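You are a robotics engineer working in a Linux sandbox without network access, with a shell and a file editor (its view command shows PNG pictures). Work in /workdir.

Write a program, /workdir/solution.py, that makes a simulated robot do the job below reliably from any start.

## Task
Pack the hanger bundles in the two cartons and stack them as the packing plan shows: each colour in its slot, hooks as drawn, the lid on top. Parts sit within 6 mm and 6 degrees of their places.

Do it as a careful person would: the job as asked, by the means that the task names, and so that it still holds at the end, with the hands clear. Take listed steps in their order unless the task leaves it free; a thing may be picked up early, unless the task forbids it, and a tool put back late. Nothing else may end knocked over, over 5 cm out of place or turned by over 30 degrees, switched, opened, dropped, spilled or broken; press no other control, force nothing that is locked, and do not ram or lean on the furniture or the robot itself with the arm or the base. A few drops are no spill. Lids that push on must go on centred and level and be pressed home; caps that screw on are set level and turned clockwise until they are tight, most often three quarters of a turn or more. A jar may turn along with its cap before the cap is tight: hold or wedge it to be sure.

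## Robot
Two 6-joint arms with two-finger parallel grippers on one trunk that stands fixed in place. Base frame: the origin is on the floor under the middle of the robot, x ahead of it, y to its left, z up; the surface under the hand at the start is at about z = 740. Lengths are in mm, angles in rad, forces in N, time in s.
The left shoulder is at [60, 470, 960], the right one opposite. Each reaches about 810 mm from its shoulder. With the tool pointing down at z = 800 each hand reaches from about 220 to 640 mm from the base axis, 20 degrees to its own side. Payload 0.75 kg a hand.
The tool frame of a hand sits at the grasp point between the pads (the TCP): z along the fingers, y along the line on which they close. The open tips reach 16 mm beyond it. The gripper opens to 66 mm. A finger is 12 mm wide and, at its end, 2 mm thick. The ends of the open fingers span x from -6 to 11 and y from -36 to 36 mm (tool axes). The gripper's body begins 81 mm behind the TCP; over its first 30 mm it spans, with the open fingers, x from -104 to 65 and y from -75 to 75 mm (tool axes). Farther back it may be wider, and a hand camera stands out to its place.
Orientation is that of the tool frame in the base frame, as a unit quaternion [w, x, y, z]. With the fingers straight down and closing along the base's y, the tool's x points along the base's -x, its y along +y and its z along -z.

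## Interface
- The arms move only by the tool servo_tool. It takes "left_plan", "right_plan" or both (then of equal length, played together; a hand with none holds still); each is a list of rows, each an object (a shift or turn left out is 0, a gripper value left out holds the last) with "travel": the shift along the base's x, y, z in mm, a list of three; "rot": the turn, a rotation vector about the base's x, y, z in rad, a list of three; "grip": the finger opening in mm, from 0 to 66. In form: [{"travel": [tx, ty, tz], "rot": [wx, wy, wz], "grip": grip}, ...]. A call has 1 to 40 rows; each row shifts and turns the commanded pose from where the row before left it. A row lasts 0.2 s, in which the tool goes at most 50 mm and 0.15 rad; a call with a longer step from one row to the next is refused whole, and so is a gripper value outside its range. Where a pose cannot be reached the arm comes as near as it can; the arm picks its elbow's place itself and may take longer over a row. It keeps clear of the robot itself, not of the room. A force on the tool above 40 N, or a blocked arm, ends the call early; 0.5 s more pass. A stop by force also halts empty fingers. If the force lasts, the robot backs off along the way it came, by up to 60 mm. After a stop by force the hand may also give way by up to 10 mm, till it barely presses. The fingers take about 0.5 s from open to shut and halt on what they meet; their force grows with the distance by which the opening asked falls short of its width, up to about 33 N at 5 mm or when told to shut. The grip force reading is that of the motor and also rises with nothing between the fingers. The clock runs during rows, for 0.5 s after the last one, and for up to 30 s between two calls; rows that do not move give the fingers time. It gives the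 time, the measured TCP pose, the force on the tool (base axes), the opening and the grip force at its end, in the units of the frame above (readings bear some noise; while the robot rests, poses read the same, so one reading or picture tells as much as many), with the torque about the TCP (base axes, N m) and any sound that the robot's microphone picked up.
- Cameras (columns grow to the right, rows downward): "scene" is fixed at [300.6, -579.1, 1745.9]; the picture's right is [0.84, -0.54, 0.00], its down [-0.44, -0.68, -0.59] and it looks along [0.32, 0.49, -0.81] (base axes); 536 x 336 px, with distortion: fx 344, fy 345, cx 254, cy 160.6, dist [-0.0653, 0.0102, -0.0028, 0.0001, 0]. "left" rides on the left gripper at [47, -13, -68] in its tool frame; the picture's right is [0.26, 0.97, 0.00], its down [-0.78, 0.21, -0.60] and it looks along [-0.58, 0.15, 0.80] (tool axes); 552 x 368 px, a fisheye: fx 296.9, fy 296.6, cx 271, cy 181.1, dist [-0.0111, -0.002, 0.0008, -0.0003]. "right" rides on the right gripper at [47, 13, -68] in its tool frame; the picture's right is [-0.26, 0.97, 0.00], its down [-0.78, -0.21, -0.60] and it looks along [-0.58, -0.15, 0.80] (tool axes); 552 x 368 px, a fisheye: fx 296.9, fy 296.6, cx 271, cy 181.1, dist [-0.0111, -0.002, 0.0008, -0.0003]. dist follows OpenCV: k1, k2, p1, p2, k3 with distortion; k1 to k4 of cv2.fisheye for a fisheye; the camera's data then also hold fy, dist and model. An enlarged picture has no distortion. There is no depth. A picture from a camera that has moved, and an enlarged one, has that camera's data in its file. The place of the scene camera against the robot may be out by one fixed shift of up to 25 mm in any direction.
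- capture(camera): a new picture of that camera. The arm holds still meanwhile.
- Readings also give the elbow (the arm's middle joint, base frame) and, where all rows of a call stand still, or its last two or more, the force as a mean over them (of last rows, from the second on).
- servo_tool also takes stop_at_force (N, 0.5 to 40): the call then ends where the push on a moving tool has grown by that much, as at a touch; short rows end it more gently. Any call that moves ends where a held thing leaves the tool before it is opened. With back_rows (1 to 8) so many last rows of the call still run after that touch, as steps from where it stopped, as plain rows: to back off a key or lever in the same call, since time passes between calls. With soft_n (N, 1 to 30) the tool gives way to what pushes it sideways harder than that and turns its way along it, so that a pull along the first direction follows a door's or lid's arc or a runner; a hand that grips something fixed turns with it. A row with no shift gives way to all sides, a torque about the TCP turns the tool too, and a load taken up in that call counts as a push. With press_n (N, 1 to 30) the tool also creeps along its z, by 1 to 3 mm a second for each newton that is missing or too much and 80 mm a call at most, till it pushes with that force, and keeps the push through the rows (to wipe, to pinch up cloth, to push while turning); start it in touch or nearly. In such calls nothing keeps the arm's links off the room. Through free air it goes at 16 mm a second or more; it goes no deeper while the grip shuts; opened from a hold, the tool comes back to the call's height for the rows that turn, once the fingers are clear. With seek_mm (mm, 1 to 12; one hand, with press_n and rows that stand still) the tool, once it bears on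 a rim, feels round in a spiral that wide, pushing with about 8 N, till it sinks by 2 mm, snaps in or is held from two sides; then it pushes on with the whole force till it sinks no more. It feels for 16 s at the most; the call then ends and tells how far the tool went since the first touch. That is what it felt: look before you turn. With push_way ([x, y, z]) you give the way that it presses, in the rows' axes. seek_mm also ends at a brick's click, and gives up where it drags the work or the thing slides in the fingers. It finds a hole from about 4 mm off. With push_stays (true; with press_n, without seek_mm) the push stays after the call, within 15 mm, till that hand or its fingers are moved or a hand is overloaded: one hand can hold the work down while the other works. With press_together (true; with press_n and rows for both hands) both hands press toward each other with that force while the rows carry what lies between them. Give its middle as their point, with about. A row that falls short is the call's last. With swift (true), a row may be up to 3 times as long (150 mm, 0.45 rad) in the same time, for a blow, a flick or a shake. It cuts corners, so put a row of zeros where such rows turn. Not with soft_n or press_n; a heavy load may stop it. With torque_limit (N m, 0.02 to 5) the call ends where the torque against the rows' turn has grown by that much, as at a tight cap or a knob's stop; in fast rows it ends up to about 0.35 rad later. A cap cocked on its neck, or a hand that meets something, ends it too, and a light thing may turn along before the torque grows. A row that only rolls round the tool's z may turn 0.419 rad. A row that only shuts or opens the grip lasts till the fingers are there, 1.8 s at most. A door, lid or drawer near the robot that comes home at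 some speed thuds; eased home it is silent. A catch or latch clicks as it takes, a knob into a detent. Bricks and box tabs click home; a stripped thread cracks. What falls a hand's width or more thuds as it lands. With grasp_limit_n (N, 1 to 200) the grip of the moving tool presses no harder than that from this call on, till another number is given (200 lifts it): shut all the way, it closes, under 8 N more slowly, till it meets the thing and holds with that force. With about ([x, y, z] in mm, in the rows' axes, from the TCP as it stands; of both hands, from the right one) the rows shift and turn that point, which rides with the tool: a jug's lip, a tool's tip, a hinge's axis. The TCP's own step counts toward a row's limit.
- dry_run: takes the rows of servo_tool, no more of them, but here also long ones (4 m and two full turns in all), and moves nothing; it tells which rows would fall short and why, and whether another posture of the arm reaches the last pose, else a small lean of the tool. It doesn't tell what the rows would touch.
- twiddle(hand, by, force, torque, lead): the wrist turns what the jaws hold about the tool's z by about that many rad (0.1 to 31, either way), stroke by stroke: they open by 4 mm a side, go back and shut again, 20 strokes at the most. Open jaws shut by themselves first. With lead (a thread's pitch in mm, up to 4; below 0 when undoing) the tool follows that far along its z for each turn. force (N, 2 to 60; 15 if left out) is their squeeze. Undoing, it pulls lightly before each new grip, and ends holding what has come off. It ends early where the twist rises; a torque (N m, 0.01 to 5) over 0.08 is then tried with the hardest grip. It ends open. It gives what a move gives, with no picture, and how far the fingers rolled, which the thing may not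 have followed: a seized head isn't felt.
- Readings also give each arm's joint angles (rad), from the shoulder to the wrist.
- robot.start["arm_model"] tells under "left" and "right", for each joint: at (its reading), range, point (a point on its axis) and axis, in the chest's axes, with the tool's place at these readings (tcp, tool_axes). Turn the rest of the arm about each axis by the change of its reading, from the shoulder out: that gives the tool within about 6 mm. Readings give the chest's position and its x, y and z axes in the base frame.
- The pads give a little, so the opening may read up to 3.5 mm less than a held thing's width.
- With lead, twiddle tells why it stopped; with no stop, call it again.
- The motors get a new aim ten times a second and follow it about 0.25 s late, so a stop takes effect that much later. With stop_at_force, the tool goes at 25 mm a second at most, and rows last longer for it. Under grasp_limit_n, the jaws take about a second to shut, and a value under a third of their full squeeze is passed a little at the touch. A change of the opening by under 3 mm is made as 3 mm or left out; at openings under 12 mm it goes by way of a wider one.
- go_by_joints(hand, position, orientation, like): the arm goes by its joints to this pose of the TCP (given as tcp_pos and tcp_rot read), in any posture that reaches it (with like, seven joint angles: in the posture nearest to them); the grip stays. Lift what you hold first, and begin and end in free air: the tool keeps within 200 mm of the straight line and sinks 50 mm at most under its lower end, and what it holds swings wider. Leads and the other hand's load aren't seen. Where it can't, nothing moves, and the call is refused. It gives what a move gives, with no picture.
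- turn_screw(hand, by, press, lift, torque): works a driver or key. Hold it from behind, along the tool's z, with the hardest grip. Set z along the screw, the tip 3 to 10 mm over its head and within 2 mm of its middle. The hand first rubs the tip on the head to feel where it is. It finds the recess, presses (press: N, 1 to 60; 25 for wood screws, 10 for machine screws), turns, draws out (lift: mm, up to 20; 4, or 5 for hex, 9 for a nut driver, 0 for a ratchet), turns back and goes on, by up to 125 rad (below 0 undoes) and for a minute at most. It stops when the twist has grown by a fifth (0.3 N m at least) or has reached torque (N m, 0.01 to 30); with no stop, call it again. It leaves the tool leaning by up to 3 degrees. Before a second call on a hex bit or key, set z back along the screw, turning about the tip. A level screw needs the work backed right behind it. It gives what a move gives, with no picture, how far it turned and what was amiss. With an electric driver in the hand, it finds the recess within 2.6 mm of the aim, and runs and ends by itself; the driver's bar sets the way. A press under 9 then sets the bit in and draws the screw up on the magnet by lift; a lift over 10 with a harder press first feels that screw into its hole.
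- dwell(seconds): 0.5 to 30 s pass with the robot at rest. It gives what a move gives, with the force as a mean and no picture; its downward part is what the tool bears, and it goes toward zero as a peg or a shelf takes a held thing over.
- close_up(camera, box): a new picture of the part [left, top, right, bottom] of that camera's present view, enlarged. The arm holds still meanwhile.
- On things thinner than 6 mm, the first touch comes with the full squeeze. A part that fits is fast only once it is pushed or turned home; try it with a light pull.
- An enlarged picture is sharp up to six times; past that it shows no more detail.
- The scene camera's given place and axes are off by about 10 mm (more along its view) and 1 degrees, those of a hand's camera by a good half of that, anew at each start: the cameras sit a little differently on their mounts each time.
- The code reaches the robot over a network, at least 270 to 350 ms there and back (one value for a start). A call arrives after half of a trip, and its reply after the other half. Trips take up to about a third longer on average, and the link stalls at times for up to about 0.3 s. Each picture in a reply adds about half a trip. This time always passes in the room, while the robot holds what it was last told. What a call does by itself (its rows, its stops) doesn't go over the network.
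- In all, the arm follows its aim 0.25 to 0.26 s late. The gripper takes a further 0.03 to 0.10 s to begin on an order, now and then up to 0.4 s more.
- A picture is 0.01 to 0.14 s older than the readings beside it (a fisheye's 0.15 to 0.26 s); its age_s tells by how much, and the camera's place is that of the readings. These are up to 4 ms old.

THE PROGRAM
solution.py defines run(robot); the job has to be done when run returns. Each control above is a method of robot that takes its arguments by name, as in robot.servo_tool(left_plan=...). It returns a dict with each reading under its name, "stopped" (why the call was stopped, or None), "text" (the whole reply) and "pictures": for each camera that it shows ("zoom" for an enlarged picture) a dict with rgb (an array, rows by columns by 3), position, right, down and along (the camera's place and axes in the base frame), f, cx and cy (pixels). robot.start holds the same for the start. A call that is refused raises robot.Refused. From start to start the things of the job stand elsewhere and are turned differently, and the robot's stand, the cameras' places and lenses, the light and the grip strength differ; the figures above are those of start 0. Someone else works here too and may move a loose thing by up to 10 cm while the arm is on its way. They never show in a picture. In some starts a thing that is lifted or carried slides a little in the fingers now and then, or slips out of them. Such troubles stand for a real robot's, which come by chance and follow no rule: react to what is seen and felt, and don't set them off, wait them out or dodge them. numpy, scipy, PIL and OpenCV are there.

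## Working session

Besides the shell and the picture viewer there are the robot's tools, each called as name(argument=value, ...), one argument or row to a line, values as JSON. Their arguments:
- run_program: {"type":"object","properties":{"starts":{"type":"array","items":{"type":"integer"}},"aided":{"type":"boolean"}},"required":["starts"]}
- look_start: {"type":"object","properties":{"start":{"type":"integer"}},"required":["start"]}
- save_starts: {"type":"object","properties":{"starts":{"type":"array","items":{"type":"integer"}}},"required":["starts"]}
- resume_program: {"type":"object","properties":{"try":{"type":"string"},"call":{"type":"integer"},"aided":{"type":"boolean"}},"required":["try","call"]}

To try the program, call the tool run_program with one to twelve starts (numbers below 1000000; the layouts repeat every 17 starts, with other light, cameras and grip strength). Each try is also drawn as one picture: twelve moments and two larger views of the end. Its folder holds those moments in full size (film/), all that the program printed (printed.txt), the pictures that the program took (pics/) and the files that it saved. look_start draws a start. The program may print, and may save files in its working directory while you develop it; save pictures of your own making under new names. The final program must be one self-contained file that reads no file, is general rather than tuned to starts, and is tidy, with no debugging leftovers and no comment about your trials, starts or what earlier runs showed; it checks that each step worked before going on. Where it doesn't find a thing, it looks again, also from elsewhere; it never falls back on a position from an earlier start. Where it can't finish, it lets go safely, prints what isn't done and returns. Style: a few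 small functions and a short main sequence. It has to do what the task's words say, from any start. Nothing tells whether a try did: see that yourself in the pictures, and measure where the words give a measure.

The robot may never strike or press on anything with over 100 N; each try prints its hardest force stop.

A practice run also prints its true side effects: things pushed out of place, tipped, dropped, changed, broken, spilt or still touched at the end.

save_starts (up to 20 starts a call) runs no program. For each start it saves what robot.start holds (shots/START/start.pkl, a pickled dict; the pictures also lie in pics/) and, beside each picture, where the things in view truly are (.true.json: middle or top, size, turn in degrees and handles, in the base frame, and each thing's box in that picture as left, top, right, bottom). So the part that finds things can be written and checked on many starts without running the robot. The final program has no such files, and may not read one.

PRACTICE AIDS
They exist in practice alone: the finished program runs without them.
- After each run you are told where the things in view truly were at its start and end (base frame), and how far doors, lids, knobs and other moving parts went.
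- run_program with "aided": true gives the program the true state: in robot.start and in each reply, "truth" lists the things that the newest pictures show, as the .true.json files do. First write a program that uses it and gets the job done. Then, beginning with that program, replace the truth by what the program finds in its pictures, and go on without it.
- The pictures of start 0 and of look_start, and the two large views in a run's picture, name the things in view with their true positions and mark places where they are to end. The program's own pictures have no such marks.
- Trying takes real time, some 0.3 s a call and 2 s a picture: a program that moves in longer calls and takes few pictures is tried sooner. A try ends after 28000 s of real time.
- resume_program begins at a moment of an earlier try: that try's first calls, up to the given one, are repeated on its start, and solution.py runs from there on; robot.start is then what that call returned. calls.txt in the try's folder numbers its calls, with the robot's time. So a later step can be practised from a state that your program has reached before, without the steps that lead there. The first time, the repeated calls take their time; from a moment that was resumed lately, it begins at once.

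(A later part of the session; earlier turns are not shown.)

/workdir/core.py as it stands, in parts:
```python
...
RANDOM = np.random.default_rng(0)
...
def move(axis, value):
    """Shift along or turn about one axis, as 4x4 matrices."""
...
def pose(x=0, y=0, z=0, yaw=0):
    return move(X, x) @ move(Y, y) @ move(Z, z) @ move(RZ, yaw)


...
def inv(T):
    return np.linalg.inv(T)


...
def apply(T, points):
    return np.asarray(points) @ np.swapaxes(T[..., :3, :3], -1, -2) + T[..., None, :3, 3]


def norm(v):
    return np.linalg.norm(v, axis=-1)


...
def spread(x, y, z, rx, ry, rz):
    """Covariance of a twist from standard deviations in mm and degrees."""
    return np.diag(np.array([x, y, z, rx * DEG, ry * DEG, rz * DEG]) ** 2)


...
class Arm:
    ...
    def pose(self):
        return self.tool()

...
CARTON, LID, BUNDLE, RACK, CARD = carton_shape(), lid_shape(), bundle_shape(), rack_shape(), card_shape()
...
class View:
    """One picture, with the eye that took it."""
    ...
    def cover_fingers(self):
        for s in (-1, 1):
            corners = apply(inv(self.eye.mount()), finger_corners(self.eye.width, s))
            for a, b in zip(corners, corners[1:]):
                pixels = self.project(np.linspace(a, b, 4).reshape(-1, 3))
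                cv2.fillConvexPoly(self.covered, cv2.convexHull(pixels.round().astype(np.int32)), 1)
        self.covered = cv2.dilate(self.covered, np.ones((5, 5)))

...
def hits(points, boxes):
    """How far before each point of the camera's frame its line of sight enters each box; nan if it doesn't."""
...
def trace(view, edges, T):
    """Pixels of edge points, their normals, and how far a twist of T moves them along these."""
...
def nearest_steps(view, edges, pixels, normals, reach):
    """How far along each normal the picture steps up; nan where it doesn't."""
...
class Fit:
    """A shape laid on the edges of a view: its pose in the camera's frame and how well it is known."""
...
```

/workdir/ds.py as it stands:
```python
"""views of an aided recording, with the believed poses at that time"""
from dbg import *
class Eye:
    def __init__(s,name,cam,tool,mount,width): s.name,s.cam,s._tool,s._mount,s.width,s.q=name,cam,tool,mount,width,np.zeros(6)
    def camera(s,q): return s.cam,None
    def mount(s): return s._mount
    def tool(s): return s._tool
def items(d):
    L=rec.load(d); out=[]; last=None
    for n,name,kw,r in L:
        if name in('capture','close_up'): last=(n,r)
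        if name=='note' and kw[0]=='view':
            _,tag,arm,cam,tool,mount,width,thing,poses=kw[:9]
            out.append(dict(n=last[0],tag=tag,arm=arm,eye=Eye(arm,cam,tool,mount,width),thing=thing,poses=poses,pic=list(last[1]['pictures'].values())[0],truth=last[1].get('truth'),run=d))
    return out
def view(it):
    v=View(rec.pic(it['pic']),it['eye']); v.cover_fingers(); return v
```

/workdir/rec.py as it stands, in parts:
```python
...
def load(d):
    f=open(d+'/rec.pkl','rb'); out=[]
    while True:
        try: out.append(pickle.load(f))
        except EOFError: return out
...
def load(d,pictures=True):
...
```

```bash
cd /workdir && sed -n 1,42p runs/014_start21/log.txt | cut -c1-170; grep -c "down" runs/014_start*/log.txt; grep -h -A12 "green:.*GOAL" runs/014_start22/log.txt | cut -c1-170;  grep -h -A14 "lid:.*GOAL" runs/014_start21/log.txt | cut -c1-170
```

```text
 30   56 yellow: left tilt 0 roll 0 at [-136.    3.] -> GOAL [405.  52. 740. -90.] aside 0 up 16,20 (0.4s)
 32    0   before true-believed [ 0.3  0.1 -0.1] yaw 0.3 tilt 0 (bel 0.0) z [740.0, 892.0] y:0.58/35
 35   67   shut width 4.5 force 30.8 grasp error [ 0.  -0.9  2.9] [-0.3  0.   0. ]
 38    0   held w 4.5 true-believed [-1.7  0.1 -2.3] yaw 0.3 tilt 2 (bel 0.7) z [747.0, 909.0]
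 38    0     in hand 0.72/18 [-2.6 -2.2 -2.1 -0.5  1.  -0.4]
 40    0   over w 4.6 true-believed [ -3.   -0.6 -11.6] yaw 0.1 tilt 2 (bel 0.1) z [743.0, 906.0] g:0.84/59
 40    0     in hand 0.78/21 [-5.9 -4.3 -8.1 -2.   2.7  0.4]
 40    0     now true-believed [-0.5  1.1 -3.3] yaw -0.2 tilt 2 (bel 3.3) z [743.0, 906.0]
 43    0   over w 4.5 true-believed [ 0.2  0.7 -2.6] yaw -0.2 tilt 2 (bel 0.3) z [747.0, 909.0] g:0.74/61
 43    0     in hand 0.81/21 [ 0.6 -0.5  0.5 -0.2 -0.3  0.1]
 43    0     now true-believed [-0.1  0.9 -3.1] yaw -0.3 tilt 2 (bel 0.6) z [747.0, 909.0]
 48   84   down [2.7 4.5 6.8] [ 0.7 -0.6  0.3] force [1.1, 1.2, 7.6] true-believed [-0.8 -0.9 -3.8] yaw -1.1 tilt 1 (bel 0.9) z [740.0, 899.0]
 50    0   over w 4.6 true-believed [-0.4 -0.5 -2.1] yaw -0.6 tilt 0 (bel 0.6) z [744.0, 898.0] g:0.75/60
 50    0     in hand 0.81/22 [-0.4 -1.7 -1.8 -0.6  0.4  0. ]
 50    0     now true-believed [-0.5  0.4 -0.3] yaw -0.6 tilt 0 (bel 1.3) z [744.0, 898.0]
 52   88   down [-0.   0.8  4. ] [ 0.3 -0.1 -0. ] force [2.3, 0.0, 6.3] true-believed [-0.6 -0.6 -1. ] yaw -0.8 tilt 1 (bel 0.3) z [740.0, 897.0]
 54   92   put true-believed [0.2 0.8 0. ] yaw -0.8 tilt 0 (bel 0.0) z [740.0, 892.0]
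 55    0   after true-believed [0. 0. 0.] yaw 0.0 tilt 0 (bel 0.0) z [740.0, 892.0] y:0.68/42 l:1.00/88
 55    0 blue R0: right tilt 41 roll 0 at [16. -0.] -> GOAL [479.  51. 779. -91.] aside -49 up 144,130 (0.1s)
 58    0   before true-believed [0.2 0.3 0.5] yaw 0.3 tilt 0 (bel 0.0) z [744.0, 871.0] y:0.55/90 g:0.68/34 l:0.50/10
 62  106   shut width 16.3 force 31.0 grasp error [ 0.1 -0.   0.2] [-0. -0. -0.]
 65    0   held w 16.3 true-believed [-1.2 -0.7  0.8] yaw 0.1 tilt 0 (bel 0.4) z [886.0, 1014.0] y:0.91/159 g:0.86/113 l:0.90/135
 67    0   over w 16.3 true-believed [-1.9 -0.7  0.1] yaw 0.2 tilt 1 (bel 0.5) z [906.0, 1034.0] y:0.97/102 l:1.00/216
 71    0   over w 16.3 true-believed [-1.1 -0.5  1.3] yaw 0.0 tilt 1 (bel 0.1) z [813.0, 942.0] y:0.86/87 l:0.98/149
 74  122   down [-0.  -0.8 -0.2] [-0.2 -0.1  0.2] force [1.0, 2.5, 0.6] true-believed [-1.3 -0.8  0.9] yaw -0.1 tilt 0 (bel 0.2) z [794.0, 922.0]
 75  123   down [ 1.1  1.  -0. ] [ 0.2 -0.1 -0.1] force [3.0, 1.6, 0.4] true-believed [-1.3 -1.2  0.7] yaw 0.1 tilt 0 (bel 0.2) z [779.0, 907.0]
 78    0   after true-believed [-0.5  0.7  0.7] yaw 0.0 tilt 0 (bel 0.0) z [753.0, 880.0] y:0.38/60 l:0.99/200
 78    0 blue R4: right tilt 35 roll 0 at [14. -0.] -> GOAL [455.  51. 779. -91.] aside -49 up 144,130 (0.1s)
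 80    0   before true-believed [-0.4  0.2  0.5] yaw 0.3 tilt 0 (bel 0.0) z [744.0, 871.0] y:0.74/115 g:0.81/46 l:0.84/89
 83  134   shut width 16.3 force 31.1 grasp error [ 0.2 -0.  -2. ] [-0. -0. -0.]
 86    0   held w 16.3 true-believed [ 0.  -0.3  0.6] yaw -0.1 tilt 0 (bel 0.4) z [883.0, 1012.0] y:0.85/171 g:0.96/174 l:0.93/70
 88    0   over w 16.3 true-believed [ 0.8 -0.7 -0. ] yaw 0.2 tilt 0 (bel 0.3) z [907.0, 1035.0] y:0.89/107 l:1.00/214
 90    0   over w 16.3 true-believed [-0.5 -1.  -0.2] yaw -0.1 tilt 0 (bel 0.1) z [812.0, 940.0] y:0.54/63 l:0.93/120
 94  150   down [ 1.6  0.9 -1. ] [ 0.1 -0.1 -0.3] force [2.3, 2.1, 0.5] true-believed [ 0.5 -1.3  0.7] yaw 0.3 tilt 0 (bel 0.2) z [792.0, 921.0]
 95  151   down [ 1.6 -0.5 -1.3] [-0.3 -0.2  0.2] force [2.7, 1.5, 0.7] true-believed [-0.5 -0.4  0. ] yaw -0.1 tilt 0 (bel 0.3) z [777.0, 905.0]
 98    0   after true-believed [ 2.  -0.6  0.8] yaw 0.0 tilt 0 (bel 0.0) z [753.0, 880.0] y:0.50/80 l:0.92/128
 98    0 pink R6: right tilt 35 roll 0 at [14. -0.] -> GOAL [431.  51. 779. -91.] aside -24 up 144,130 (0.1s)
100    0   before true-believed [ 0.2 -0.5  0.5] yaw 0.3 tilt 0 (bel 0.0) z [744.0, 871.0] y:0.64/61 g:0.91/67 l:0.93/121
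103  162   shut width 16.3 force 30.8 grasp error [ 0.4 -0.   1. ] [ 0.  0. -0.]
106    0   held w 16.3 true-believed [0.2 0.  0.9] yaw -0.0 tilt 0 (bel 0.6) z [886.0, 1015.0] y:0.88/245 g:0.97/193 l:0.93/42
108    0   over w 16.3 true-believed [ 0.7 -0.3  0.6] yaw -0.6 tilt 1 (bel 0.2) z [909.0, 1037.0] y:0.96/108 l:1.00/214
111    0   over w 16.3 true-believed [ 0.6 -0.3  0.5] yaw -0.4 tilt 0 (bel 0.2) z [813.0, 941.0] y:0.69/81 l:0.99/97
runs/014_start21/log.txt:34
runs/014_start22/log.txt:41
runs/014_start23/log.txt:4
runs/014_start25/log.txt:33
runs/014_start26/log.txt:40
runs/014_start27/log.txt:32
runs/014_start28/log.txt:21
runs/014_start29/log.txt:19
200    0 green: right tilt 0 roll 0 at [136.  -3.] -> GOAL [333. -89. 884. -89.] aside 0 up 20,28 (0.6s)
202    0   before true-believed [-0.   1.3  0. ] yaw 0.3 tilt 0 (bel 0.0) z [740.0, 892.0] y:0.88/38 g:0.77/104 l:1.00/108
205  318   shut width 4.4 force 33.0 grasp error [0.  0.2 0.7] [-0.1  0.  -0. ]
208    0   held w 4.4 true-believed [ 1.4  0.8 -3.5] yaw -0.5 tilt 1 (bel 0.1) z [754.0, 913.0] y:0.82/86
208    0     in hand 0.89/56 [ 4.  -1.  -3.5 -0.6 -1.5 -0.2]
208    0     now true-believed [-0.7  0.9  0.1] yaw -0.3 tilt 1 (bel 1.6) z [754.0, 913.0]
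210    0   over w 4.4 true-believed [0.1 0.3 0.7] yaw -0.1 tilt 0 (bel 0.3) z [910.0, 1064.0] y:0.49/27
210    0     in hand 0.66/41 [ 3.7 -5.8 -2.5 -1.9 -1.3  0.5]
210    0     now true-believed [-1.8  3.5  3.4] yaw -0.6 tilt 0 (bel 2.6) z [910.0, 1064.0]
214    0   over w 4.4 true-believed [-1.7  3.8  2.6] yaw 0.1 tilt 3 (bel 0.1) z [895.0, 1061.0] y:0.44/24
214    0     in hand 0.54/35 [ 2.1 -3.3 -1.3 -0.1 -0.9  1.3]
216  330   down [0.9 1.5 3.2] [ 0.4  0.  -0.1] force [0.4, -1.9, 9.9] true-believed [-2.   2.2  2.9] yaw -0.8 tilt 3 (bel 0.4) z [883.0, 1050.0]
218  334   put true-believed [-1.1  3.2  4.1] yaw 0.1 tilt 3 (bel 0.0) z [884.0, 1044.0]
365    0 lid: left tilt 39 roll 15 at [3. 0.] -> GOAL [ 407.   52. 1014.  -91.] aside 0 up 16,42 (0.9s)
367    0   before true-believed [ 0.3  0.5 -0.2] yaw 0.3 tilt 0 (bel 0.0) z [740.0, 790.0] y:0.94/16 l:1.00/128
375  570 !!! RECOVER the lid was missed width 0.0
376    0 !!! lid elsewhere true-believed [-91.3 -20.5  -0.2] yaw 1.3 tilt 0 (bel 0.0) z [740.0, 790.0]
381    0 !!! believed [671.1 494.5 740.  -80.9  -0.    0. ] lies [([671.0, 495.0, 765.0], -81.0, 0, [740.0, 790.0])]
382    0 lid: left tilt 39 roll 15 at [3. 0.] -> GOAL [ 407.   52. 1014.  -91.] aside 0 up 72,42 (0.9s)
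384    0   before true-believed [-0.1  0.1  0.1] yaw -0.1 tilt 0 (bel 0.0) z [740.0, 790.0] l:1.00/117
392  590   shut width 14.7 force 30.3 grasp error [-0.7  0.3 -1.8] [ 0.  -0.2 -0. ]
395    0   held w 13.2 true-believed [-0.1  4.7  2.9] yaw 10.0 tilt 11 (bel 0.3) z [825.0, 912.0] y:0.26/23
395    0     in hand 0.97/71 [-0.8  9.2  3.7 11.2  1.2 10.1]
395    0     now true-believed [-0.2  0.3 -0.4] yaw -0.2 tilt 11 (bel 11.5) z [825.0, 912.0]
397    0   over w 13.1 true-believed [-1.7  0.2 -1.3] yaw -0.3 tilt 1 (bel 1.1) z [1043.0, 1101.0]
397    0     in hand 1.00/73 [-0.3  0.3  0.2  0.1  0.1 -0.2]
397    0     now true-believed [-1.4 -0.1 -1.5] yaw -0.1 tilt 1 (bel 1.0) z [1043.0, 1101.0]
401    0   over w 13.1 true-believed [-0.7  0.4 -0.3] yaw 0.3 tilt 1 (bel 0.4) z [1046.0, 1099.0]
401    0     in hand 1.00/73 [-0.1  0.2  0.   0.1 -0.  -0. ]
401    0     now true-believed [-0.7  0.3 -0.3] yaw 0.3 tilt 1 (bel 0.5) z [1046.0, 1099.0]
404  605   down [ 0.5 -1.1  0.1] [ 0.1  0.  -0.2] force [11.7, -10.5, 4.0] true-believed [-0.9  0.3  0. ] yaw 0.2 tilt 0 (bel 0.1) z [1024.0, 1075.0]
405  607   down [ 0.1 -0.5  0.8] [ 0.2 -0.1 -0. ] force [11.2, -10.3, 3.5] true-believed [-0.4  0.8 -0.6] yaw 0.1 tilt 0 (bel 0.1) z [1014.0, 1065.0]
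407  610   put true-believed [-0.4  0.2  0.2] yaw 0.1 tilt 0 (bel 0.0) z [1014.0, 1064.0]
```

```bash
cd /workdir && export OMP_NUM_THREADS=1
cat > t36.py <<'E'
from ds import *
import core
def strength(f):
    view,edges=f.view,f.edges
    pixels,normals,moves=trace(view,edges,f.pose); g=nearest_steps(view,edges,pixels,normals,2)
    line=(pixels[:,None]+(np.nan_to_num(g)[:,None]+np.array([-.5,.5]))[...,None]*normals[:,None]).astype(np.float32)
    v=cv2.remap(view.channels,line,None,cv2.INTER_LINEAR)[np.arange(len(edges)),:,edges[:,9].astype(int)]
    b=np.where(abs(g)<.9,v[:,1]-v[:,0],0)
    behind=~np.isnan(hits(apply(f.pose,edges[:,:3]),f.screens)).all(0)
    return np.c_[b,edges[:,9],abs(edges[:,3:6]).argmax(1),behind,edges[:,10],norm(apply(f.pose,edges[:,:3]))/view.picture['f']]
SH={'carton':CARTON,'yellow':CARTON,'green':CARTON,'lid':LID,'packing':CARD,'card':CARD,'rack':RACK}
def shape(n): return SH.get(n.split()[0].rstrip('01'),BUNDLE)
out=[]
for d in sys.argv[2:]:
    its=items(d)
    if '014' in d: its=[it for it in its if it['tag']!='survey'][::3]
    else: its=its[4::2]
    for it in its:
        v=View(rec.pic(it['pic']),it['eye'])
        if it['arm']!='scene': v.cover_fingers()
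        P=list(it['poses'].items()) if isinstance(it['poses'],dict) else it['poses']
        for n,T in P:
            if shape(n) not in(CARTON,LID) or abs(T[2,2]-1)>1e-4 or min(abs(T[2,3]-z) for z in(740,884))>1.5: continue
            sc=np.vstack([inv(v.pose())@U@shape(m).boxes for m,U in P if U is not T])
            for kind,D in (('true',np.eye(4)),('any',pose(*(lambda a,r:(r*np.cos(a),r*np.sin(a)))(RANDOM.uniform(0,6.3),RANDOM.uniform(20,100)))),('along',move(RANDOM.integers(2),RANDOM.choice([-1,1])*RANDOM.uniform(30,100)))):
                f=Fit(v,shape(n),inv(v.pose())@T@D,spread(2,2,.6,.15,.15,.8),sc)
                if len(f.edges)>=30: out.append((kind,'lid' if shape(n) is LID else 'carton',d,it['n'],it['tag'],T[2,3]>800,strength(f)))
pickle.dump(out,open(sys.argv[1],'wb'))
E
(python3 t36.py /tmp/a.pkl runs/015_start{17,18,19,20} runs/014_start21 &  python3 t36.py /tmp/b.pkl runs/014_start{25,27}; wait)
cat > t37.py <<'E'
import pickle,numpy as np
np.set_printoptions(precision=2,suppress=True,linewidth=190)
O=pickle.load(open('/tmp/a.pkl','rb'))+pickle.load(open('/tmp/b.pkl','rb'))
for sh in('carton','lid'):
  for th in(.02,.035,.05):
    for kind in('true','any','along'):
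        S=[o[-1] for o in O if o[0]==kind and o[1]==sh]; S=[s[~((s[:,1]==1)&(s[:,3]==1))] for s in S]; S=[s for s in S if len(s)>=40]
        a=np.array([(s[:,0]>th).mean() for s in S]); m=np.array([min([(s[s[:,2]==k,0]>th).mean() for k in(0,1) if (s[:,2]==k).sum()>=12]+[1]) for s in S])
        p=(2,10,25,50) if kind=='true' else (50,75,90,98)
        print(sh,th,kind,len(S),np.percentile(a,p),'class',np.percentile(m,p))
S=np.vstack([o[-1] for o in O if o[0]=='true' and o[1]=='carton'])
for ch,bl,be in((0,.9,0),(0,.8,0),(0,.9,1),(1,.35,0),(1,.35,1)):
    s=S[(S[:,1]==ch)&(abs(S[:,4]-bl)<.01)&(S[:,3]==be)]; print(ch,bl,be,[(f'{(s[(s[:,5]>a)&(s[:,5]<b),0]>.035).mean():.2f}',int(((s[:,5]>a)&(s[:,5]<b)).sum())) for a,b in((0,.6),(.6,1.2),(1.2,2),(2,3),(3,9))])
E
python3 t37.py 2>/dev/null
```

```text
carton 0.02 true 155 [0.51 0.72 0.82 0.9 ] class [0.38 0.54 0.76 0.88]
carton 0.02 any 154 [0.06 0.17 0.47 0.66] class [0.02 0.05 0.1  0.33]
carton 0.02 along 153 [0.3  0.46 0.57 0.74] class [0.04 0.1  0.2  0.78]
carton 0.035 true 155 [0.38 0.65 0.81 0.88] class [0.3  0.5  0.75 0.86]
carton 0.035 any 154 [0.03 0.15 0.45 0.66] class [0.   0.02 0.06 0.24]
carton 0.035 along 153 [0.28 0.44 0.56 0.74] class [0.02 0.05 0.18 0.78]
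carton 0.05 true 155 [0.31 0.57 0.77 0.87] class [0.22 0.48 0.69 0.84]
carton 0.05 any 154 [0.02 0.13 0.43 0.65] class [0.   0.01 0.05 0.18]
carton 0.05 along 153 [0.25 0.43 0.54 0.74] class [0.01 0.04 0.14 0.73]
lid 0.02 true 81 [0.78 0.92 0.98 1.  ] class [0.68 0.86 0.96 1.  ]
lid 0.02 any 76 [0.05 0.26 0.51 0.81] class [0.   0.   0.06 0.53]
lid 0.02 along 83 [0.45 0.54 0.61 0.78] class [0.   0.08 0.17 0.69]
lid 0.035 true 81 [0.77 0.91 0.97 0.99] class [0.66 0.85 0.96 0.99]
lid 0.035 any 76 [0.02 0.14 0.48 0.8 ] class [0.   0.   0.04 0.53]
lid 0.035 along 83 [0.44 0.52 0.6  0.78] class [0.   0.05 0.17 0.69]
lid 0.05 true 81 [0.74 0.91 0.97 0.99] class [0.63 0.84 0.94 0.98]
lid 0.05 any 76 [0.   0.1  0.48 0.71] class [0.   0.   0.03 0.3 ]
lid 0.05 along 83 [0.43 0.52 0.6  0.78] class [0.   0.03 0.15 0.68]
0 0.9 0 [('0.64', 445), ('0.98', 3413), ('0.95', 3136), ('0.77', 793), ('0.60', 283)]
0 0.8 0 [('0.59', 446), ('0.98', 3260), ('0.86', 3009), ('0.47', 765), ('0.19', 281)]
0 0.9 1 [('0.29', 34), ('0.51', 597), ('0.67', 928), ('0.41', 158), ('nan', 0)]
1 0.35 0 [('0.50', 4), ('0.76', 1187), ('0.88', 4087), ('0.83', 548), ('0.85', 34)]
1 0.35 1 [('nan', 0), ('0.12', 68), ('0.29', 114), ('0.75', 8), ('nan', 0)]
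```

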